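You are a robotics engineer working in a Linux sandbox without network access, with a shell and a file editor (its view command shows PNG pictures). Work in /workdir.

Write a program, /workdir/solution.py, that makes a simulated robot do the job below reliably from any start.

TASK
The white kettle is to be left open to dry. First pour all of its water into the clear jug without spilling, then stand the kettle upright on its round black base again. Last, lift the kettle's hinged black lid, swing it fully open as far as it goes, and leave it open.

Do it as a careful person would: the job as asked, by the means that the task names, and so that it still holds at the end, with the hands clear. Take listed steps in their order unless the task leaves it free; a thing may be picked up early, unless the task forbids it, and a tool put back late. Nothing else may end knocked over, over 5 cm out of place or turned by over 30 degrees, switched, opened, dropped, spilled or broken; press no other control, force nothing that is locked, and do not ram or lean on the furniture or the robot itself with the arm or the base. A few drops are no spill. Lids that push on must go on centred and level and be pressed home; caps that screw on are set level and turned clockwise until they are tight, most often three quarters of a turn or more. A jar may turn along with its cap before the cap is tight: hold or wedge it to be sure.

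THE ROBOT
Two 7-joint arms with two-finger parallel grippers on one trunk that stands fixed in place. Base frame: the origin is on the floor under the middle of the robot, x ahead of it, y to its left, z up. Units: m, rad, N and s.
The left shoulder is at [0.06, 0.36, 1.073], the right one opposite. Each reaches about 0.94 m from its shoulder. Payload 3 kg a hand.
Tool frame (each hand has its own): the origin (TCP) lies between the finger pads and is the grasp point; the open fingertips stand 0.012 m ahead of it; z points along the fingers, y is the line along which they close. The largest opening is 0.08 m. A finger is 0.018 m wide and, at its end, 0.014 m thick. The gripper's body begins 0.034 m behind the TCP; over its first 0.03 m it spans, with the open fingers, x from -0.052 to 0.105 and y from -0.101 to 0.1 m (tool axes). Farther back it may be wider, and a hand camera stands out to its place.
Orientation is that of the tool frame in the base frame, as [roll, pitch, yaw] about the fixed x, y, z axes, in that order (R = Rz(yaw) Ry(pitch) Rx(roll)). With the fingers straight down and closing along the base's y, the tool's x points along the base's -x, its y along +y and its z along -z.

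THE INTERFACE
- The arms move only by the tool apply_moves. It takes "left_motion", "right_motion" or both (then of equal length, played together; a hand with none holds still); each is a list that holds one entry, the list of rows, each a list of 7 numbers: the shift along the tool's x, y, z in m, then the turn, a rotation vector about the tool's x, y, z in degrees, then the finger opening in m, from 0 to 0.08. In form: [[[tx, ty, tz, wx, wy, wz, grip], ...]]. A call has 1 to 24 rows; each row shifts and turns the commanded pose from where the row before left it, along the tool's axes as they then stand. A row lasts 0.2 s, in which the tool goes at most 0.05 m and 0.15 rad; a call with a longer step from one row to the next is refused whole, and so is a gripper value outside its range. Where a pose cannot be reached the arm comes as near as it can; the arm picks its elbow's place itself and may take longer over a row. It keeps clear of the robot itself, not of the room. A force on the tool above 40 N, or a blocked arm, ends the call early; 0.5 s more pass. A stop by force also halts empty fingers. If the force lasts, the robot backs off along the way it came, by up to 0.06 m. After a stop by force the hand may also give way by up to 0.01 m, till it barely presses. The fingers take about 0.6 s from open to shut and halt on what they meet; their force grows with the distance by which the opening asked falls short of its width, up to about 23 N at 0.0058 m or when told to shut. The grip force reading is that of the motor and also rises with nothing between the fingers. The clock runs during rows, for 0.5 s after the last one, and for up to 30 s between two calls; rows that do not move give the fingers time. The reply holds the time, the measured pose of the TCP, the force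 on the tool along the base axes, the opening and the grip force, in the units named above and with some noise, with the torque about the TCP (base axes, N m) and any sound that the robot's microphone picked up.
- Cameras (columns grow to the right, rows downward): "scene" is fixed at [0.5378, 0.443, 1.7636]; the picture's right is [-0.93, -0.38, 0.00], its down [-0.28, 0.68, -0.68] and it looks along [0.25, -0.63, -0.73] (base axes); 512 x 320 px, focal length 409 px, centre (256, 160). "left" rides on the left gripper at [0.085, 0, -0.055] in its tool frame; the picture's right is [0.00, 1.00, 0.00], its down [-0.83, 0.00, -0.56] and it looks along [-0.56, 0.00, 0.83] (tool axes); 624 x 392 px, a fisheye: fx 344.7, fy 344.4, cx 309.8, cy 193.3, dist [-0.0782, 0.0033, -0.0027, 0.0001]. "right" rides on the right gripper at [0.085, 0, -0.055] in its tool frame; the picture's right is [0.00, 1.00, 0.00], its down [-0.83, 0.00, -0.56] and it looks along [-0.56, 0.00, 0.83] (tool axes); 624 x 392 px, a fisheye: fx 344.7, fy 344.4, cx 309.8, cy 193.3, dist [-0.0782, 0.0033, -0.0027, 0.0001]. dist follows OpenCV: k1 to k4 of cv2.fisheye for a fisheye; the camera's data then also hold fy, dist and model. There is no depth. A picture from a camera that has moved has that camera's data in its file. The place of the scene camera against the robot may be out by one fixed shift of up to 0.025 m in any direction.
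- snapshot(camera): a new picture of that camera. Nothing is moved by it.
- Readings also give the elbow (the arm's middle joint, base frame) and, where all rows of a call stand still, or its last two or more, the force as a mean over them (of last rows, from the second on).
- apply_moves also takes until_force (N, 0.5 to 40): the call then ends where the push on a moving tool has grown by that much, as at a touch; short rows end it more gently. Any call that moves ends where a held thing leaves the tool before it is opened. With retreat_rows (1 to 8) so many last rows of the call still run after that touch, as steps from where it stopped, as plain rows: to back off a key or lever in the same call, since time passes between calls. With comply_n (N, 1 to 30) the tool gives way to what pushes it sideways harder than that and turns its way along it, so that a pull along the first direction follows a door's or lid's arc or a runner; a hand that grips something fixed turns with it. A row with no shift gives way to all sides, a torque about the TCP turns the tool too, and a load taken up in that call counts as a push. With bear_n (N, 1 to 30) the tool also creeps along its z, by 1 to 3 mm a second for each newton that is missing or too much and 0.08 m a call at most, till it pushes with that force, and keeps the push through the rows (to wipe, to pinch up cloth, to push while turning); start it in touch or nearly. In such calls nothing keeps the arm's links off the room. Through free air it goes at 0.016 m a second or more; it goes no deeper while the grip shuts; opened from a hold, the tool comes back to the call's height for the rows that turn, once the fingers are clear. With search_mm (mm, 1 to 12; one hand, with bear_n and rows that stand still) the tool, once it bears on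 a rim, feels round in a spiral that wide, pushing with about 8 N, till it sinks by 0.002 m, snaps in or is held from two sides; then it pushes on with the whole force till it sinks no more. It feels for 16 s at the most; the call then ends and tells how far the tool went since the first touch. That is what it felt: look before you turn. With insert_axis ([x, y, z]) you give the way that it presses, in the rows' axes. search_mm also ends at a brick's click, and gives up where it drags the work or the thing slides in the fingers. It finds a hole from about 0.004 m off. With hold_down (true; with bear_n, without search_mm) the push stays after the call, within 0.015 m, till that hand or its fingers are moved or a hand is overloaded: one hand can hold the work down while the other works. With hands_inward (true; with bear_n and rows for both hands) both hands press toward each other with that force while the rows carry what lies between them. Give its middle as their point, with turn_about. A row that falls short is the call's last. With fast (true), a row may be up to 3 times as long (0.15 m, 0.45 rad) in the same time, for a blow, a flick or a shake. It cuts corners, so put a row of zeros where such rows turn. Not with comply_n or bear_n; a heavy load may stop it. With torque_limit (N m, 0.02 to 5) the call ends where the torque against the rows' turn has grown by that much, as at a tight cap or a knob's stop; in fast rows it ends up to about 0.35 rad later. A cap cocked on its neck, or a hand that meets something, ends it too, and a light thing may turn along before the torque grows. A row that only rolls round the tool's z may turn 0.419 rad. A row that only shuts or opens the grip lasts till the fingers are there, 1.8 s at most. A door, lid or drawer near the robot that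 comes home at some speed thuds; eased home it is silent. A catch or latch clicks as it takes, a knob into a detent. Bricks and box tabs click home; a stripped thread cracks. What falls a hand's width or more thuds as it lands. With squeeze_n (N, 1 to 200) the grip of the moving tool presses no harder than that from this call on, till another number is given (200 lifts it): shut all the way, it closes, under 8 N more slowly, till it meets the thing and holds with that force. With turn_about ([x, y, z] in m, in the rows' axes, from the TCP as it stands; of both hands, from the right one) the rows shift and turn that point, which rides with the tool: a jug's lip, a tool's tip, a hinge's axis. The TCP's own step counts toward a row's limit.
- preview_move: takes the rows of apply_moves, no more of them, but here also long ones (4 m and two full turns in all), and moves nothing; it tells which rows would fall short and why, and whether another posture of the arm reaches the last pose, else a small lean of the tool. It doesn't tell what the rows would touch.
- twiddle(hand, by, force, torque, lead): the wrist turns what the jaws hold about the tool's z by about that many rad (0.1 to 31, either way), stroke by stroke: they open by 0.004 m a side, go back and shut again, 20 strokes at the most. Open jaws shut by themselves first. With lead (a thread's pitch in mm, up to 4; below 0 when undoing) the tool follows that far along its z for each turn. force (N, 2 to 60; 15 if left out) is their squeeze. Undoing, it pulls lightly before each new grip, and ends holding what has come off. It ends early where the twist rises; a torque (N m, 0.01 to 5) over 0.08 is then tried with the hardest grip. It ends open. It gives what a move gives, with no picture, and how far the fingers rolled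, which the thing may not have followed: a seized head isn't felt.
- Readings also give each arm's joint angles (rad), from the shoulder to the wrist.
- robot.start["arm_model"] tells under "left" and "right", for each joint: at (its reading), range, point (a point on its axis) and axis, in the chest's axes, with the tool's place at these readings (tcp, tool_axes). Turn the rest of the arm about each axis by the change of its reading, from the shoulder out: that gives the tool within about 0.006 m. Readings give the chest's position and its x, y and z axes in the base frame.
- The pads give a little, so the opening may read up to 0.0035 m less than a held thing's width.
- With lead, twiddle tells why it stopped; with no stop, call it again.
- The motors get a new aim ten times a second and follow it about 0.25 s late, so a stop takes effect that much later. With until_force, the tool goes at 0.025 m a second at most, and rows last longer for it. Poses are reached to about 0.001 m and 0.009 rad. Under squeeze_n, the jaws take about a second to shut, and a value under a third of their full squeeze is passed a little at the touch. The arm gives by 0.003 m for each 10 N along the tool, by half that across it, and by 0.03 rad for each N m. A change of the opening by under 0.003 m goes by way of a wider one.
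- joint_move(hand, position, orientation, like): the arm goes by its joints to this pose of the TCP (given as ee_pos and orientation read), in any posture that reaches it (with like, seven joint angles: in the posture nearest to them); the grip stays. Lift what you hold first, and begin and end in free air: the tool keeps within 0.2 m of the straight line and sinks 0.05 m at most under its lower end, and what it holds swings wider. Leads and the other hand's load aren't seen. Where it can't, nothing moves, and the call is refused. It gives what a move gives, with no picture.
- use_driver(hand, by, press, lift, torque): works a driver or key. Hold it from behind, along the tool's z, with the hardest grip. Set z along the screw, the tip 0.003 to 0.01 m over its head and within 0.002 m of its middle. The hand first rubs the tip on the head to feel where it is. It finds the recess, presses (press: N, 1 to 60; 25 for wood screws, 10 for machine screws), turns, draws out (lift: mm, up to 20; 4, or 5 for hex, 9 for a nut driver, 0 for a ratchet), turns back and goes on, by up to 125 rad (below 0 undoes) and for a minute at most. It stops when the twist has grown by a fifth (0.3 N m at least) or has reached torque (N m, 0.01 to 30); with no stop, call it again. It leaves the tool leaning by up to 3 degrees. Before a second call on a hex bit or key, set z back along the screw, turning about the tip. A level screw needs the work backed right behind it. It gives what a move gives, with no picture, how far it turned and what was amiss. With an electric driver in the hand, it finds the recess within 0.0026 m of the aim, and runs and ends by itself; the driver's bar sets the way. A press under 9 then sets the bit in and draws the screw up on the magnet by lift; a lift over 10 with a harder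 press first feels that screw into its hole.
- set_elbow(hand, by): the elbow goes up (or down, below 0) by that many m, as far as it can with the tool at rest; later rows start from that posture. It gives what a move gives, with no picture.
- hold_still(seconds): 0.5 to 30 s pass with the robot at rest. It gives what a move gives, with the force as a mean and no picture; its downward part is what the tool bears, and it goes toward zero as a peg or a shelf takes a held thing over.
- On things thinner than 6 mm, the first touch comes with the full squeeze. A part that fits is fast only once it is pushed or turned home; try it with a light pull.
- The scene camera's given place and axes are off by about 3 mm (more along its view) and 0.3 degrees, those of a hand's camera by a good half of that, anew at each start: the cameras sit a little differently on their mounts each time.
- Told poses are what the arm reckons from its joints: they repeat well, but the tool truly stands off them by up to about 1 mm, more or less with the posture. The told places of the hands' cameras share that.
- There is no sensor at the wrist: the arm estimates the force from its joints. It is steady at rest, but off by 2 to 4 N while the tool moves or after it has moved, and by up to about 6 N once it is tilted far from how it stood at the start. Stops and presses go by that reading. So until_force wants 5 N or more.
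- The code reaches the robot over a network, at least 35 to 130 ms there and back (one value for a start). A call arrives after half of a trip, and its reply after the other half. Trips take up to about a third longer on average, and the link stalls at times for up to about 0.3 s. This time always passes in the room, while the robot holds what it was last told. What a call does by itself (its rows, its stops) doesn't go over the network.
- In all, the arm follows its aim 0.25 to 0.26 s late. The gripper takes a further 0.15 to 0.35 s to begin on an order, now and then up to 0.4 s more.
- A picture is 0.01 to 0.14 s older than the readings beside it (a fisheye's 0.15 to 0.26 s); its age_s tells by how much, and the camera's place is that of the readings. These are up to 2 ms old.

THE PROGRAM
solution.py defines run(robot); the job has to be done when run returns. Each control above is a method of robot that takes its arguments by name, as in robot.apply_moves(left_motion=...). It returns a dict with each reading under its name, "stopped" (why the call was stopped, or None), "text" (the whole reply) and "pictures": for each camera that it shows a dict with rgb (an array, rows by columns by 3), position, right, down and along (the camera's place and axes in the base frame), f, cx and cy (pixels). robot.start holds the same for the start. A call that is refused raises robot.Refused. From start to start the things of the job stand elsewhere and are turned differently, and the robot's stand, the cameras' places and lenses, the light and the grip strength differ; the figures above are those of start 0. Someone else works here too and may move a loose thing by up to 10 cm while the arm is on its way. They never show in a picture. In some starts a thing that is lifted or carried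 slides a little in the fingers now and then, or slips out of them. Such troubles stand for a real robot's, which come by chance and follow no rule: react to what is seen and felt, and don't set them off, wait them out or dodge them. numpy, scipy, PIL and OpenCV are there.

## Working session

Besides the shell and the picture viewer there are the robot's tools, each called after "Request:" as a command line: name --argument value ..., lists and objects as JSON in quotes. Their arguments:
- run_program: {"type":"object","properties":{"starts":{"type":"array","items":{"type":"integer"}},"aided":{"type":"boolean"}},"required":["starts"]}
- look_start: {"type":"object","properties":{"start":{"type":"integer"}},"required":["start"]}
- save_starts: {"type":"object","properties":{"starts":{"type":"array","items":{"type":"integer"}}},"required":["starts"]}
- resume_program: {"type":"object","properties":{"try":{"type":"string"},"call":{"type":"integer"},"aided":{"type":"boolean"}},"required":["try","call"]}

Start 0 reads:
time: 0.0
left_ee_pos: [0.4083, 0.0384, 1.3721]
left_orientation: [3.141, 0.0, 3.14]
left_wrist_force: [0.0, 0.0, 0.0]
left_wrist_torque: [0.0, 0.0, 0.0]
left_gripper_width: 0.0799
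left_finger_force: 0.0
left_joint angles: [0.618, -0.141, 0.112, 1.442, 0.016, 1.84, 0.731]
left_elbow: [0.0848, 0.331, 1.3969]
right_ee_pos: [0.4595, -0.3445, 1.3726]
right_orientation: [-3.138, -0.002, 3.142]
right_wrist_force: [0.0, 0.0, 0.0]
right_wrist_torque: [0.0, 0.0, 0.0]
right_gripper_width: 0.0799
right_finger_force: 0.0
right_joint angles: [0.04, -0.365, 0.0, 1.665, -0.003, 1.841, 0.038]
right_elbow: [0.0239, -0.3611, 1.398]
chest position: [0.0001, 0.0001, 1.073]
chest axes: [[1.0, -0.0004, 0.0], [0.0004, 1.0, 0.0], [0.0, 0.0, 1.0]]
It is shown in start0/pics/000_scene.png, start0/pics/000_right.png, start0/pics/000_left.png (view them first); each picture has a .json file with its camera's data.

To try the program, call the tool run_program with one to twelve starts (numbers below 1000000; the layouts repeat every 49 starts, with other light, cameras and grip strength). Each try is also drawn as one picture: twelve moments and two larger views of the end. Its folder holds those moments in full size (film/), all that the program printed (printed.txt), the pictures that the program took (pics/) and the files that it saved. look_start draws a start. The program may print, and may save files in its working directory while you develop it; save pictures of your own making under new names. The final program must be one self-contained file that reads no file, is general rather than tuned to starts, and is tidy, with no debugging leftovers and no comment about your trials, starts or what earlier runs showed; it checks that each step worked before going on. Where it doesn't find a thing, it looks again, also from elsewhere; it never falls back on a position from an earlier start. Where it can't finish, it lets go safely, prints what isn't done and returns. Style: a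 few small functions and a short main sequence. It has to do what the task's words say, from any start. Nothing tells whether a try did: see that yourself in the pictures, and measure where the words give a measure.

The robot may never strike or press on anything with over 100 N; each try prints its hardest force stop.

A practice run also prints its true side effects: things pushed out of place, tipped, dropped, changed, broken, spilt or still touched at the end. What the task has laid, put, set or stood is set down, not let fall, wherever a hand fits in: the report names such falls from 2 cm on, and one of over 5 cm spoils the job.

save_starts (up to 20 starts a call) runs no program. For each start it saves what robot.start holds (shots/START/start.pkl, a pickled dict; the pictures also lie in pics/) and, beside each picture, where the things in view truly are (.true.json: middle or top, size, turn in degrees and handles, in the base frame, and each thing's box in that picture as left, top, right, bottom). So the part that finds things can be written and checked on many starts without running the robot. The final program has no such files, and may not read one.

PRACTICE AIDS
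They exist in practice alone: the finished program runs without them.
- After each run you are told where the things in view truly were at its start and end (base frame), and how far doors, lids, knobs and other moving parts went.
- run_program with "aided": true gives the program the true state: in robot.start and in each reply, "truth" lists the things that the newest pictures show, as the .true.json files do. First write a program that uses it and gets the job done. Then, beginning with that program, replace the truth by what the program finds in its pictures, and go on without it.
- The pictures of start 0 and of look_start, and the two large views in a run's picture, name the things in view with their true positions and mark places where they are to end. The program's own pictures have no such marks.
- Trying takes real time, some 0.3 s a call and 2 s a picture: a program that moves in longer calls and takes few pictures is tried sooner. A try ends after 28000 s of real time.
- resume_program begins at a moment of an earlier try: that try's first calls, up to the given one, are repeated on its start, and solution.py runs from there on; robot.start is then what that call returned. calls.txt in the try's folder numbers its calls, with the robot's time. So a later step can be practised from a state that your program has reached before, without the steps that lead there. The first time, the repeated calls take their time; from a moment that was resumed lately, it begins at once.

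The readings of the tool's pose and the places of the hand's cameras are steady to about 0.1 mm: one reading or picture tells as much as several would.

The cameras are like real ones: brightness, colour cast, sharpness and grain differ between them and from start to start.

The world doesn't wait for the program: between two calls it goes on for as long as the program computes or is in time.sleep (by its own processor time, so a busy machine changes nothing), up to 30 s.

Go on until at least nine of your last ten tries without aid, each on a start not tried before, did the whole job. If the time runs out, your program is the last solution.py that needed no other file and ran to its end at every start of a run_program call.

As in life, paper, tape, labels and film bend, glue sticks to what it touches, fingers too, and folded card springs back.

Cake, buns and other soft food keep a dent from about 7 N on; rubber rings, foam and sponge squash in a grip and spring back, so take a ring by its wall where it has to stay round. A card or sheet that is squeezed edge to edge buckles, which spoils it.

```bash
cd /workdir; ls -laR . | head -50; cat start0/pics/*.json; nproc; free -g; python3 -c "import cv2, numpy, scipy; print(cv2.__version__, numpy.__version__, scipy.__version__)"
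```

```text
.:
total 16
drwxr-xr-x  4 agent agent 4096 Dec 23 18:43 .
drwxr-xr-x 22 root  root  4096 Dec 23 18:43 ..
drwxr-xr-x  2 agent agent 4096 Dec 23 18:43 pics
drwxr-xr-x  3 agent agent 4096 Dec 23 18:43 start0

./pics:
total 8
drwxr-xr-x 2 agent agent 4096 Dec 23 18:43 .
drwxr-xr-x 4 agent agent 4096 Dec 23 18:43 ..

./start0:
total 12
drwxr-xr-x 3 agent agent 4096 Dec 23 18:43 .
drwxr-xr-x 4 agent agent 4096 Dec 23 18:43 ..
drwxr-xr-x 2 agent agent 4096 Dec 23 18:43 pics

./start0/pics:
total 844
drwxr-xr-x 2 agent agent   4096 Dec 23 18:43 .
drwxr-xr-x 3 agent agent   4096 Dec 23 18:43 ..
-rw-r--r-- 1 agent agent    272 Jan  1  1970 000_left.json
-rw-r--r-- 1 agent agent 298776 Jan  1  1970 000_left.png
-rw-r--r-- 1 agent agent    275 Jan  1  1970 000_right.json
-rw-r--r-- 1 agent agent 279342 Jan  1  1970 000_right.png
-rw-r--r-- 1 agent agent    197 Jan  1  1970 000_scene.json
-rw-r--r-- 1 agent agent 261448 Jan  1  1970 000_scene.png
{"position": [0.3246, 0.0388, 1.4275], "right": [0.0012, 1.0, 0.0011], "down": [0.8271, -0.0015, 0.5621], "along": [0.5621, 0.0002, -0.8271], "f": 344.7, "cx": 309.8, "cy": 193.3, "fy": 344.4, "dist": [-0.0782, 0.0033, -0.0027, 0.0001], "model": "fisheye", "age_s": 0.215}{"position": [0.3747, -0.3441, 1.4272], "right": [-0.0009, 1.0, -0.0021], "down": [0.8278, 0.0019, 0.5609], "along": [0.5609, -0.0012, -0.8278], "f": 344.7, "cx": 309.8, "cy": 193.3, "fy": 344.4, "dist": [-0.0782, 0.0033, -0.0027, 0.0001], "model": "fisheye", "age_s": 0.194}{"position": [0.5378, 0.443, 1.7636], "right": [-0.927, -0.3751, 0.0], "down": [-0.2755, 0.6807, -0.6788], "along": [0.2546, -0.6292, -0.7343], "f": 408.8, "cx": 256.0, "cy": 160.0, "age_s": 0.043}2
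               total        used        free      shared  buff/cache   available
Mem:               3           0           3           0           0           3
Swap:              0           0           0
4.12.0 2.3.5 1.16.1
```

View /workdir/start0/pics/000_scene.png

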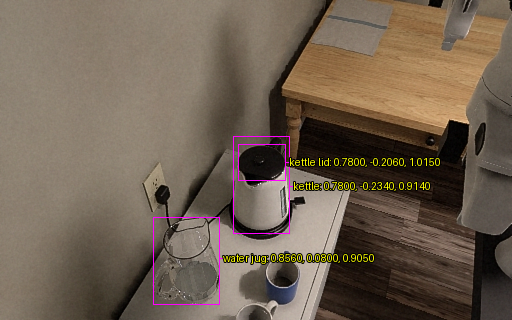

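View /workdir/start0/pics/000_right.png

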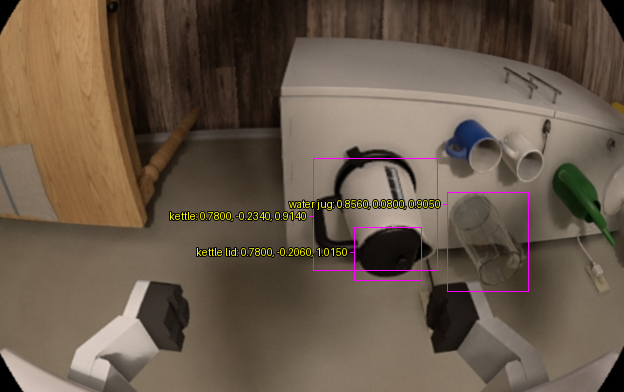

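View /workdir/start0/pics/000_left.png

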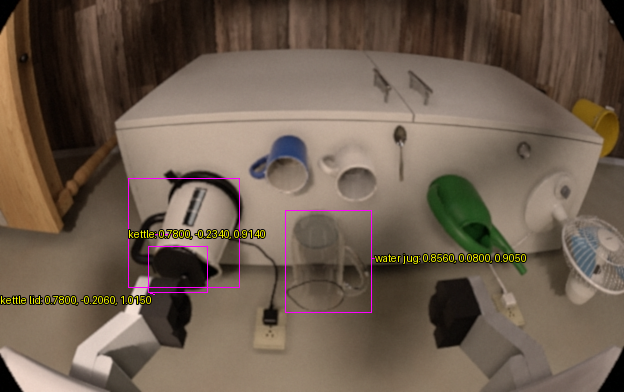

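Request:
save_starts --starts '[0,1,2,3,4,5,6,7,8,9,10,11,12,13,14,15,16,17,18,19]'

```text
shots/0: start.pkl, pics/000_scene.true.json, pics/000_right.true.json, pics/000_left.true.json
shots/1: start.pkl, pics/000_scene.true.json, pics/000_right.true.json, pics/000_left.true.json
shots/2: start.pkl, pics/000_scene.true.json, pics/000_right.true.json, pics/000_left.true.json
shots/3: start.pkl, pics/000_scene.true.json, pics/000_right.true.json, pics/000_left.true.json
shots/4: start.pkl, pics/000_scene.true.json, pics/000_right.true.json, pics/000_left.true.json
shots/5: start.pkl, pics/000_scene.true.json, pics/000_right.true.json, pics/000_left.true.json
shots/6: start.pkl, pics/000_scene.true.json, pics/000_right.true.json, pics/000_left.true.json
shots/7: start.pkl, pics/000_scene.true.json, pics/000_right.true.json, pics/000_left.true.json
shots/8: start.pkl, pics/000_scene.true.json, pics/000_right.true.json, pics/000_left.true.json
shots/9: start.pkl, pics/000_scene.true.json, pics/000_right.true.json, pics/000_left.true.json
shots/10: start.pkl, pics/000_scene.true.json, pics/000_right.true.json, pics/000_left.true.json
shots/11: start.pkl, pics/000_scene.true.json, pics/000_right.true.json, pics/000_left.true.json
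shots/12: start.pkl, pics/000_scene.true.json, pics/000_right.true.json, pics/000_left.true.json
shots/13: start.pkl, pics/000_scene.true.json, pics/000_right.true.json, pics/000_left.true.json
shots/14: start.pkl, pics/000_scene.true.json, pics/000_right.true.json, pics/000_left.true.json
shots/15: start.pkl, pics/000_scene.true.json, pics/000_right.true.json, pics/000_left.true.json
shots/16: start.pkl, pics/000_scene.true.json, pics/000_right.true.json, pics/000_left.true.json
shots/17: start.pkl, pics/000_scene.true.json, pics/000_right.true.json, pics/000_left.true.json
shots/18: start.pkl, pics/000_scene.true.json, pics/000_right.true.json, pics/000_left.true.json
shots/19: start.pkl, pics/000_scene.true.json, pics/000_right.true.json, pics/000_left.true.json
```

```bash
cd /workdir; ls -R shots | head -40; cat shots/0/pics/*.true.json
```

```text
shots:
0
1
10
11
12
13
14
15
16
17
18
19
2
3
4
5
6
7
8
9

shots/0:
pics
start.pkl

shots/0/pics:
000_left.json
000_left.png
000_left.true.json
000_right.json
000_right.png
000_right.true.json
000_scene.json
000_scene.png
000_scene.true.json

shots/1:
pics
start.pkl
{"time_s": 0.0, "things": [{"name": "kettle", "centre": [0.78, -0.234, 0.914], "size": [0.219, 0.156, 0.196], "yaw": -90.0, "tilt": 0, "foot_top_z": [0.816, 1.012], "handles": [[0.78, -0.327, 0.929]], "box": [128, 178, 239, 287]}, {"name": "water jug", "centre": [0.856, 0.08, 0.905], "size": [0.175, 0.119, 0.21], "yaw": 76.0, "tilt": 0, "foot_top_z": [0.8, 1.01], "handles": [[0.875, 0.158, 0.934]], "box": [285, 210, 371, 312]}, {"name": "kettle lid", "centre": [0.78, -0.206, 1.015], "handles": [[0.78, -0.189, 1.038]], "moves": "turns", "axis": [1.0, 0.0, 0.0], "pivot": [0.78, -0.264, 1.015], "now": -0.0, "shut_open": [0.0, 82.0], "box": [148, 246, 207, 292]}]}{"time_s":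 0.0, "things": [{"name": "kettle", "centre": [0.78, -0.234, 0.914], "size": [0.219, 0.156, 0.196], "yaw": -90.0, "tilt": 0, "foot_top_z": [0.816, 1.012], "handles": [[0.78, -0.327, 0.929]], "box": [313, 158, 437, 270]}, {"name": "water jug", "centre": [0.856, 0.08, 0.905], "size": [0.175, 0.119, 0.21], "yaw": 76.0, "tilt": 0, "foot_top_z": [0.8, 1.01], "handles": [[0.875, 0.158, 0.934]], "box": [447, 192, 528, 291]}, {"name": "kettle lid", "centre": [0.78, -0.206, 1.015], "handles": [[0.78, -0.189, 1.038]], "moves": "turns", "axis": [1.0, 0.0, 0.0], "pivot": [0.78, -0.264, 1.015], "now": -0.0, "shut_open": [0.0, 82.0], "box": [354, 227, 421, 280]}]}{"time_s": 0.0, "things": [{"name": "kettle", "centre": [0.78, -0.234, 0.914], "size": [0.219, 0.156, 0.196], "yaw": -90.0, "tilt": 0, "foot_top_z": [0.816, 1.012], "handles": [[0.78, -0.327, 0.929]], "box": [233, 136, 289, 233]}, {"name": "water jug", "centre": [0.856, 0.08, 0.905], "size": [0.175, 0.119, 0.21], "yaw": 76.0, "tilt": 0, "foot_top_z": [0.8, 1.01], "handles": [[0.875, 0.158, 0.934]], "box": [153, 217, 219, 304]}, {"name": "kettle lid", "centre": [0.78, -0.206, 1.015], "handles": [[0.78, -0.189, 1.038]], "moves": "turns", "axis": [1.0, 0.0, 0.0], "pivot": [0.78, -0.264, 1.015], "now": -0.0, "shut_open": [0.0, 82.0], "box": [238, 144, 285, 180]}]}
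```

Request:
save_starts --starts '[20,21,22,23,24,25,26,27,28,29,30,31,32,33,34,35,36,37,38,39]'

```text
shots/20: start.pkl, pics/000_scene.true.json, pics/000_right.true.json, pics/000_left.true.json
shots/21: start.pkl, pics/000_scene.true.json, pics/000_right.true.json, pics/000_left.true.json
shots/22: start.pkl, pics/000_scene.true.json, pics/000_right.true.json, pics/000_left.true.json
shots/23: start.pkl, pics/000_scene.true.json, pics/000_right.true.json, pics/000_left.true.json
shots/24: start.pkl, pics/000_scene.true.json, pics/000_right.true.json, pics/000_left.true.json
shots/25: start.pkl, pics/000_scene.true.json, pics/000_right.true.json, pics/000_left.true.json
shots/26: start.pkl, pics/000_scene.true.json, pics/000_right.true.json, pics/000_left.true.json
shots/27: start.pkl, pics/000_scene.true.json, pics/000_right.true.json, pics/000_left.true.json
shots/28: start.pkl, pics/000_scene.true.json, pics/000_right.true.json, pics/000_left.true.json
shots/29: start.pkl, pics/000_scene.true.json, pics/000_right.true.json, pics/000_left.true.json
shots/30: start.pkl, pics/000_scene.true.json, pics/000_right.true.json, pics/000_left.true.json
shots/31: start.pkl, pics/000_scene.true.json, pics/000_right.true.json, pics/000_left.true.json
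shots/32: start.pkl, pics/000_scene.true.json, pics/000_right.true.json, pics/000_left.true.json
shots/33: start.pkl, pics/000_scene.true.json, pics/000_right.true.json, pics/000_left.true.json
shots/34: start.pkl, pics/000_scene.true.json, pics/000_right.true.json, pics/000_left.true.json
shots/35: start.pkl, pics/000_scene.true.json, pics/000_right.true.json, pics/000_left.true.json
shots/36: start.pkl, pics/000_scene.true.json, pics/000_right.true.json, pics/000_left.true.json
shots/37: start.pkl, pics/000_scene.true.json, pics/000_right.true.json, pics/000_left.true.json
shots/38: start.pkl, pics/000_scene.true.json, pics/000_right.true.json, pics/000_left.true.json
shots/39: start.pkl, pics/000_scene.true.json, pics/000_right.true.json, pics/000_left.true.json
```

```bash
cd /workdir; cat > summ.py <<'E'
import json,glob,pickle,sys,numpy as np
for s in sorted(int(p.split('/')[1]) for p in glob.glob('shots/*')):
    T={}
    for c in ['scene','left','right']:
        for t in json.load(open(f'shots/{s}/pics/000_{c}.true.json'))['things']:
            T.setdefault(t['name'],t); T[t['name']].setdefault('cams',[]).append(c[0])
    st=pickle.load(open(f'shots/{s}/start.pkl','rb'))
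    k=T.get('kettle');j=T.get('water jug');l=T.get('kettle lid')
    print(s,'K',k['centre'],k['size'],k['yaw'],k['foot_top_z'],''.join(k['cams']),'J',j['centre'],j['size'],j['yaw'],j['foot_top_z'],''.join(j['cams']),l['shut_open'], [n for n in T if n not in('kettle','water jug','kettle lid')])
E
python3 summ.py; python3 -c "
import pickle
s=pickle.load(open('shots/0/start.pkl','rb'))
for k,v in s.items():
    if k!='pictures': print(k,v)
print({c:{k:(v if k!='rgb' else v.shape) for k,v in p.items()} for c,p in s['pictures'].items()})
"
```

```text
0 K [0.78, -0.234, 0.914] [0.219, 0.156, 0.196] -90.0 [0.816, 1.012] slr J [0.856, 0.08, 0.905] [0.175, 0.119, 0.21] 76.0 [0.8, 1.01] slr [0.0, 82.0] []
1 K [0.73, -0.184, 0.914] [0.219, 0.156, 0.196] -90.0 [0.816, 1.012] slr J [0.813, 0.188, 0.905] [0.175, 0.119, 0.21] -20.0 [0.8, 1.01] slr [0.0, 82.0] []
2 K [0.78, -0.133, 0.914] [0.219, 0.156, 0.196] -90.0 [0.816, 1.012] slr J [0.89, 0.197, 0.905] [0.175, 0.119, 0.21] 156.0 [0.8, 1.01] slr [0.0, 82.0] []
3 K [0.73, -0.184, 0.914] [0.219, 0.156, 0.196] -90.0 [0.816, 1.012] slr J [0.808, 0.167, 0.905] [0.175, 0.119, 0.21] -2.0 [0.8, 1.01] slr [0.0, 82.0] ['kettle base']
4 K [0.73, -0.134, 0.914] [0.219, 0.156, 0.196] -90.0 [0.816, 1.012] slr J [0.861, 0.194, 0.905] [0.175, 0.119, 0.21] 57.0 [0.8, 1.01] slr [0.0, 82.0] []
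5 K [0.78, -0.183, 0.914] [0.219, 0.156, 0.196] -90.0 [0.816, 1.012] slr J [0.875, 0.198, 0.905] [0.175, 0.119, 0.21] 20.0 [0.8, 1.01] slr [0.0, 82.0] []
6 K [0.78, -0.184, 0.914] [0.219, 0.156, 0.196] -90.0 [0.816, 1.012] slr J [0.882, 0.127, 0.905] [0.175, 0.119, 0.21] -92.0 [0.8, 1.01] slr [0.0, 82.0] []
7 K [0.78, -0.184, 0.914] [0.219, 0.156, 0.196] -90.0 [0.816, 1.012] slr J [0.84, 0.108, 0.905] [0.175, 0.119, 0.21] 155.0 [0.8, 1.01] slr [0.0, 82.0] []
8 K [0.78, -0.184, 0.914] [0.219, 0.156, 0.196] -90.0 [0.816, 1.012] slr J [0.84, 0.124, 0.905] [0.175, 0.119, 0.21] -31.0 [0.8, 1.01] slr [0.0, 82.0] []
9 K [0.78, -0.184, 0.914] [0.219, 0.156, 0.196] -90.0 [0.816, 1.012] slr J [0.852, 0.189, 0.905] [0.175, 0.119, 0.21] -179.0 [0.8, 1.01] slr [0.0, 82.0] ['kettle base']
10 K [0.78, -0.133, 0.914] [0.219, 0.156, 0.196] -90.0 [0.816, 1.012] slr J [0.855, 0.226, 0.905] [0.175, 0.119, 0.21] 8.0 [0.8, 1.01] slr [0.0, 82.0] ['kettle base']
11 K [0.73, -0.183, 0.914] [0.219, 0.156, 0.196] -90.0 [0.816, 1.012] slr J [0.847, 0.166, 0.905] [0.175, 0.119, 0.21] -54.0 [0.8, 1.01] slr [0.0, 82.0] []
12 K [0.73, -0.133, 0.914] [0.219, 0.156, 0.196] -90.0 [0.816, 1.012] slr J [0.824, 0.236, 0.905] [0.175, 0.119, 0.21] -106.0 [0.8, 1.01] slr [0.0, 82.0] []
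13 K [0.73, -0.133, 0.914] [0.219, 0.156, 0.196] -90.0 [0.816, 1.012] slr J [0.846, 0.18, 0.905] [0.175, 0.119, 0.21] -29.0 [0.8, 1.01] slr [0.0, 82.0] ['kettle base']
14 K [0.73, -0.134, 0.914] [0.219, 0.156, 0.196] -90.0 [0.816, 1.012] slr J [0.835, 0.263, 0.905] [0.175, 0.119, 0.21] -178.0 [0.8, 1.01] slr [0.0, 82.0] ['kettle base']
15 K [0.73, -0.183, 0.914] [0.219, 0.156, 0.196] -90.0 [0.816, 1.012] slr J [0.789, 0.181, 0.905] [0.175, 0.119, 0.21] -116.0 [0.8, 1.01] slr [0.0, 82.0] []
16 K [0.73, -0.134, 0.914] [0.219, 0.156, 0.196] -90.0 [0.816, 1.012] slr J [0.833, 0.172, 0.905] [0.175, 0.119, 0.21] -20.0 [0.8, 1.01] slr [0.0, 82.0] ['kettle base']
17 K [0.73, -0.183, 0.914] [0.219, 0.156, 0.196] -90.0 [0.816, 1.012] slr J [0.802, 0.187, 0.905] [0.175, 0.119, 0.21] 178.0 [0.8, 1.01] slr [0.0, 82.0] ['kettle base']
18 K [0.73, -0.134, 0.914] [0.219, 0.156, 0.196] -90.0 [0.816, 1.012] slr J [0.779, 0.233, 0.905] [0.175, 0.119, 0.21] 70.0 [0.8, 1.01] slr [0.0, 82.0] []
19 K [0.73, -0.183, 0.914] [0.219, 0.156, 0.196] -90.0 [0.816, 1.012] slr J [0.811, 0.123, 0.905] [0.175, 0.119, 0.21] 102.0 [0.8, 1.01] slr [0.0, 82.0] []
20 K [0.73, -0.184, 0.914] [0.219, 0.156, 0.196] -90.0 [0.816, 1.012] slr J [0.774, 0.13, 0.905] [0.175, 0.119, 0.21] -175.0 [0.8, 1.01] slr [0.0, 82.0] []
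21 K [0.73, -0.134, 0.914] [0.219, 0.156, 0.196] -90.0 [0.816, 1.012] slr J [0.813, 0.244, 0.905] [0.175, 0.119, 0.21] -156.0 [0.8, 1.01] slr [0.0, 82.0] []
22 K [0.78, -0.134, 0.914] [0.219, 0.156, 0.196] -90.0 [0.816, 1.012] slr J [0.815, 0.162, 0.905] [0.175, 0.119, 0.21] -104.0 [0.8, 1.01] slr [0.0, 82.0] []
23 K [0.73, -0.183, 0.914] [0.219, 0.156, 0.196] -90.0 [0.816, 1.012] slr J [0.808, 0.187, 0.905] [0.175, 0.119, 0.21] 177.0 [0.8, 1.01] slr [0.0, 82.0] []
24 K [0.78, -0.133, 0.914] [0.219, 0.156, 0.196] -90.0 [0.816, 1.012] slr J [0.851, 0.132, 0.905] [0.175, 0.119, 0.21] -1.0 [0.8, 1.01] slr [0.0, 82.0] []
25 K [0.78, -0.234, 0.914] [0.219, 0.156, 0.196] -90.0 [0.816, 1.012] slr J [0.847, 0.105, 0.905] [0.175, 0.119, 0.21] -61.0 [0.8, 1.01] slr [0.0, 82.0] []
26 K [0.73, -0.184, 0.914] [0.219, 0.156, 0.196] -90.0 [0.816, 1.012] slr J [0.812, 0.129, 0.905] [0.175, 0.119, 0.21] 150.0 [0.8, 1.01] slr [0.0, 82.0] []
27 K [0.73, -0.184, 0.914] [0.219, 0.156, 0.196] -90.0 [0.816, 1.012] slr J [0.816, 0.176, 0.905] [0.175, 0.119, 0.21] -53.0 [0.8, 1.01] slr [0.0, 82.0] []
28 K [0.73, -0.183, 0.914] [0.219, 0.156, 0.196] -90.0 [0.816, 1.012] slr J [0.805, 0.145, 0.905] [0.175, 0.119, 0.21] 78.0 [0.8, 1.01] slr [0.0, 82.0] []
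29 K [0.78, -0.233, 0.914] [0.219, 0.156, 0.196] -90.0 [0.816, 1.012] slr J [0.839, 0.122, 0.905] [0.175, 0.119, 0.21] -52.0 [0.8, 1.01] slr [0.0, 82.0] []
30 K [0.78, -0.183, 0.914] [0.219, 0.156, 0.196] -90.0 [0.816, 1.012] slr J [0.92, 0.168, 0.905] [0.175, 0.119, 0.21] 70.0 [0.8, 1.01] slr [0.0, 82.0] []
31 K [0.73, -0.184, 0.914] [0.219, 0.156, 0.196] -90.0 [0.816, 1.012] slr J [0.81, 0.187, 0.905] [0.175, 0.119, 0.21] -159.0 [0.8, 1.01] slr [0.0, 82.0] ['kettle base']
32 K [0.73, -0.183, 0.914] [0.219, 0.156, 0.196] -90.0 [0.816, 1.012] slr J [0.798, 0.147, 0.905] [0.175, 0.119, 0.21] -133.0 [0.8, 1.01] slr [0.0, 82.0] []
33 K [0.73, -0.133, 0.914] [0.219, 0.156, 0.196] -90.0 [0.816, 1.012] slr J [0.799, 0.213, 0.905] [0.175, 0.119, 0.21] 103.0 [0.8, 1.01] slr [0.0, 82.0] []
34 K [0.78, -0.184, 0.914] [0.219, 0.156, 0.196] -90.0 [0.816, 1.012] slr J [0.841, 0.152, 0.905] [0.175, 0.119, 0.21] -34.0 [0.8, 1.01] slr [0.0, 82.0] []
35 K [0.78, -0.134, 0.914] [0.219, 0.156, 0.196] -90.0 [0.816, 1.012] slr J [0.834, 0.173, 0.905] [0.175, 0.119, 0.21] -45.0 [0.8, 1.01] slr [0.0, 82.0] []
36 K [0.73, -0.133, 0.914] [0.219, 0.156, 0.196] -90.0 [0.816, 1.012] slr J [0.839, 0.219, 0.905] [0.175, 0.119, 0.21] -127.0 [0.8, 1.01] slr [0.0, 82.0] []
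37 K [0.73, -0.183, 0.914] [0.219, 0.156, 0.196] -90.0 [0.816, 1.012] slr J [0.786, 0.183, 0.905] [0.175, 0.119, 0.21] 112.0 [0.8, 1.01] slr [0.0, 82.0] []
38 K [0.73, -0.183, 0.914] [0.219, 0.156, 0.196] -90.0 [0.816, 1.012] slr J [0.85, 0.175, 0.905] [0.175, 0.119, 0.21] -112.0 [0.8, 1.01] slr [0.0, 82.0] []
39 K [0.73, -0.184, 0.914] [0.219, 0.156, 0.196] -90.0 [0.816, 1.012] slr J [0.807, 0.178, 0.905] [0.175, 0.119, 0.21] 160.0 [0.8, 1.01] slr [0.0, 82.0] []
stopped None
text time: 0.0
left_ee_pos: [0.4083, 0.0384, 1.3721]
left_orientation: [3.141, 0.0, 3.14]
left_wrist_force: [0.0, 0.0, 0.0]
left_wrist_torque: [0.0, 0.0, 0.0]
left_gripper_width: 0.0799
left_finger_force: 0.0
left_joint angles: [0.618, -0.141, 0.112, 1.442, 0.016, 1.84, 0.731]
left_elbow: [0.0848, 0.331, 1.3969]
right_ee_pos: [0.4595, -0.3445, 1.3726]
right_orientation: [-3.138, -0.002, 3.142]
right_wrist_force: [0.0, 0.0, 0.0]
right_wrist_torque: [0.0, 0.0, 0.0]
right_gripper_width: 0.0799
right_finger_force: 0.0
right_joint angles: [0.04, -0.365, 0.0, 1.665, -0.003, 1.841, 0.038]
right_elbow: [0.0239, -0.3611, 1.398]
chest position: [0.0001, 0.0001, 1.073]
chest axes: [[1.0, -0.0004, 0.0], [0.0004, 1.0, 0.0], [0.0, 0.0, 1.0]]
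time 0.0
left_ee_pos [0.4083, 0.0384, 1.3721]
left_orientation [3.141, 0.0, 3.14]
left_wrist_force [0.0, 0.0, 0.0]
left_wrist_torque [0.0, 0.0, 0.0]
left_gripper_width 0.0799
left_finger_force 0.0
left_joint angles [0.618, -0.141, 0.112, 1.442, 0.016, 1.84, 0.731]
left_elbow [0.0848, 0.331, 1.3969]
right_ee_pos [0.4595, -0.3445, 1.3726]
right_orientation [-3.138, -0.002, 3.142]
right_wrist_force [0.0, 0.0, 0.0]
right_wrist_torque [0.0, 0.0, 0.0]
right_gripper_width 0.0799
right_finger_force 0.0
right_joint angles [0.04, -0.365, 0.0, 1.665, -0.003, 1.841, 0.038]
right_elbow [0.0239, -0.3611, 1.398]
chest position [0.0001, 0.0001, 1.073]
chest axes [[1.0, -0.0004, 0.0], [0.0004, 1.0, 0.0], [0.0, 0.0, 1.0]]
arm_model {'left': {'at': [0.61732, -0.14085, 0.1117, 1.44112, 0.01641, 1.8401, 0.73094], 'range': [[-2.86234, 2.86234], [-1.72788, 1.72788], [-2.86234, 2.86234], [0.10472, 3.03687], [-2.86234, 2.86234], [-0.57596, 3.12414], [-3.64774, 2.07694]], 'point': [[0.06, 0.36, 0.0], [0.06, 0.36, 0.0], [0.0238, 0.3857, 0.3129], [0.0847, 0.3312, 0.3244], [0.3428, 0.0974, 0.5061], [0.3428, 0.0974, 0.5061], [0.4082, 0.0386, 0.3991]], 'axis': [[0.0, 0.0, -1.0], [0.5789, 0.8154, 0.0], [0.1144, -0.0812, -0.9901], [0.6652, 0.7465, 0.0156], [-0.7168, 0.6444, -0.2663], [0.6686, 0.7437, -0.0001], [0.0, 0.0002, 1.0]], 'slides': [False, False, False, False, False, False, False], 'tcp': [0.4082, 0.0386, 0.2991], 'tool_axes': [[-1.0, 0.0014, -0.0001], [0.0014, 1.0, -0.0002], [0.0, -0.0002, -1.0]]}, 'right': {'at': [0.04014, -0.36477, 0.00052, 1.66574, -0.00314, 1.84202, 0.0391], 'range': [[-2.86234, 2.86234], [-1.72788, 1.72788], [-2.86234, 2.86234], [0.10472, 3.03687], [-2.86234, 2.86234], [-0.57596, 3.12414], [-3.64774, 2.07694]], 'point': [[0.06, -0.36, 0.0], [0.06, -0.36, 0.0], [-0.0526, -0.3645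, 0.2952], [0.0244, -0.3614, 0.3246], [0.3722, -0.3472, 0.5065], [0.3722, -0.3472, 0.5065], [0.46, -0.344, 0.3994]], 'axis': [[0.0, 0.0, 1.0], [-0.0401, 0.9992, 0.0], [-0.3564, -0.0143, 0.9342], [-0.0406, 0.9992, -0.0002], [0.963, 0.0392, 0.2665], [-0.0398, 0.9992, -0.0032], [-0.0014, -0.0033, -1.0]], 'slides': [False, False, False, False, False, False, False], 'tcp': [0.4599, -0.3444, 0.2994], 'tool_axes': [[-1.0, -0.0007, 0.0014], [-0.0007, 1.0, -0.0033], [-0.0014, -0.0033, -1.0]]}}
{'scene': {'position': array([0.5378, 0.443 , 1.7636]), 'right': array([-0.927 , -0.3751,  0.    ]), 'down': array([-0.2755,  0.6807, -0.6788]), 'along': array([ 0.2546, -0.6292, -0.7343]), 'f': 408.8, 'cx': 256.0, 'cy': 160.0, 'age_s': 0.043, 'rgb': (320, 512, 3)}, 'right': {'position': array([ 0.3747, -0.3441,  1.4272]), 'right': array([-9.0e-04,  1.0e+00, -2.1e-03]), 'down': array([0.8278, 0.0019, 0.5609]), 'along': array([ 0.5609, -0.0012, -0.8278]), 'f': 344.7, 'cx': 309.8, 'cy': 193.3, 'fy': 344.4, 'dist': array([-0.0782,  0.0033, -0.0027,  0.0001]), 'model': 'fisheye', 'age_s': 0.194, 'rgb': (392, 624, 3)}, 'left': {'position': array([0.3246, 0.0388, 1.4275]), 'right': array([0.0012, 1.    , 0.0011]), 'down': array([ 0.8271, -0.0015,  0.5621]), 'along': array([ 5.621e-01,  2.000e-04, -8.271e-01]), 'f': 344.7, 'cx': 309.8, 'cy': 193.3, 'fy': 344.4, 'dist': array([-0.0782,  0.0033, -0.0027,  0.0001]), 'model': 'fisheye', 'age_s': 0.215, 'rgb': (392, 624, 3)}}
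```

Request:
save_starts --starts '[40,41,42,43,44,45,46,47,48]'

```text
shots/40: start.pkl, pics/000_scene.true.json, pics/000_right.true.json, pics/000_left.true.json
shots/41: start.pkl, pics/000_scene.true.json, pics/000_right.true.json, pics/000_left.true.json
shots/42: start.pkl, pics/000_scene.true.json, pics/000_right.true.json, pics/000_left.true.json
shots/43: start.pkl, pics/000_scene.true.json, pics/000_right.true.json, pics/000_left.true.json
shots/44: start.pkl, pics/000_scene.true.json, pics/000_right.true.json, pics/000_left.true.json
shots/45: start.pkl, pics/000_scene.true.json, pics/000_right.true.json, pics/000_left.true.json
shots/46: start.pkl, pics/000_scene.true.json, pics/000_right.true.json, pics/000_left.true.json
shots/47: start.pkl, pics/000_scene.true.json, pics/000_right.true.json, pics/000_left.true.json
shots/48: start.pkl, pics/000_scene.true.json, pics/000_right.true.json, pics/000_left.true.json
```

```bash
cd /workdir; python3 summ.py | tail -9; cat shots/3/pics/000_*.true.json | tr '}' '\n' | grep base; cat > mont.py <<'E'
import cv2,numpy as np,sys
def mont(files,out,cols,scale=1,labels=None):
    ims=[]
    for i,f in enumerate(files):
        im=cv2.imread(f) if isinstance(f,str) else f.copy()
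        im=cv2.resize(im,None,fx=scale,fy=scale,interpolation=cv2.INTER_CUBIC if scale>1 else cv2.INTER_AREA)
        if labels: cv2.putText(im,str(labels[i]),(5,20),0,0.7,(0,255,255),2)
        ims.append(im)
    h=max(i.shape[0] for i in ims);w=max(i.shape[1] for i in ims)
    ims=[cv2.copyMakeBorder(i,0,h-i.shape[0],0,w-i.shape[1],0) for i in ims]
    while len(ims)%cols: ims.append(np.zeros_like(ims[0]))
    cv2.imwrite(out,np.vstack([np.hstack(ims[i:i+cols]) for i in range(0,len(ims),cols)]))
if __name__=='__main__':
    for c in['left','scene','right']:
        r=range(1,13)
        mont([f'shots/{s}/pics/000_{c}.png' for s in r],f'pics/m_{c}.png',3,1,list(r))
E
python3 mont.py
```

```text
40 K [0.78, -0.134, 0.914] [0.219, 0.156, 0.196] -90.0 [0.816, 1.012] slr J [0.864, 0.236, 0.905] [0.175, 0.119, 0.21] 16.0 [0.8, 1.01] slr [0.0, 82.0] []
41 K [0.78, -0.233, 0.914] [0.219, 0.156, 0.196] -90.0 [0.816, 1.012] slr J [0.871, 0.097, 0.905] [0.175, 0.119, 0.21] 49.0 [0.8, 1.01] slr [0.0, 82.0] []
42 K [0.73, -0.183, 0.914] [0.219, 0.156, 0.196] -90.0 [0.816, 1.012] slr J [0.778, 0.21, 0.905] [0.175, 0.119, 0.21] 3.0 [0.8, 1.01] slr [0.0, 82.0] []
43 K [0.73, -0.183, 0.914] [0.219, 0.156, 0.196] -90.0 [0.816, 1.012] slr J [0.81, 0.164, 0.905] [0.175, 0.119, 0.21] 1.0 [0.8, 1.01] slr [0.0, 82.0] []
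44 K [0.78, -0.183, 0.914] [0.219, 0.156, 0.196] -90.0 [0.816, 1.012] slr J [0.907, 0.152, 0.905] [0.175, 0.119, 0.21] -74.0 [0.8, 1.01] slr [0.0, 82.0] []
45 K [0.73, -0.183, 0.914] [0.219, 0.156, 0.196] -90.0 [0.816, 1.012] slr J [0.856, 0.193, 0.905] [0.175, 0.119, 0.21] -157.0 [0.8, 1.01] slr [0.0, 82.0] []
46 K [0.78, -0.184, 0.914] [0.219, 0.156, 0.196] -90.0 [0.816, 1.012] slr J [0.826, 0.17, 0.905] [0.175, 0.119, 0.21] 97.0 [0.8, 1.01] slr [0.0, 82.0] []
47 K [0.73, -0.133, 0.914] [0.219, 0.156, 0.196] -90.0 [0.816, 1.012] slr J [0.838, 0.235, 0.905] [0.175, 0.119, 0.21] 163.0 [0.8, 1.01] slr [0.0, 82.0] ['kettle base']
48 K [0.78, -0.184, 0.914] [0.219, 0.156, 0.196] -90.0 [0.816, 1.012] slr J [0.857, 0.152, 0.905] [0.175, 0.119, 0.21] -180.0 [0.8, 1.01] slr [0.0, 82.0] []
, {"name": "kettle base", "top": [0.73, -0.152, 0.817], "size": [0.02, 0.02], "yaw": 180.0
, {"name": "kettle base", "top": [0.73, -0.152, 0.817], "size": [0.02, 0.02], "yaw": 180.0
, {"name": "kettle base", "top": [0.73, -0.152, 0.817], "size": [0.02, 0.02], "yaw": 180.0
```

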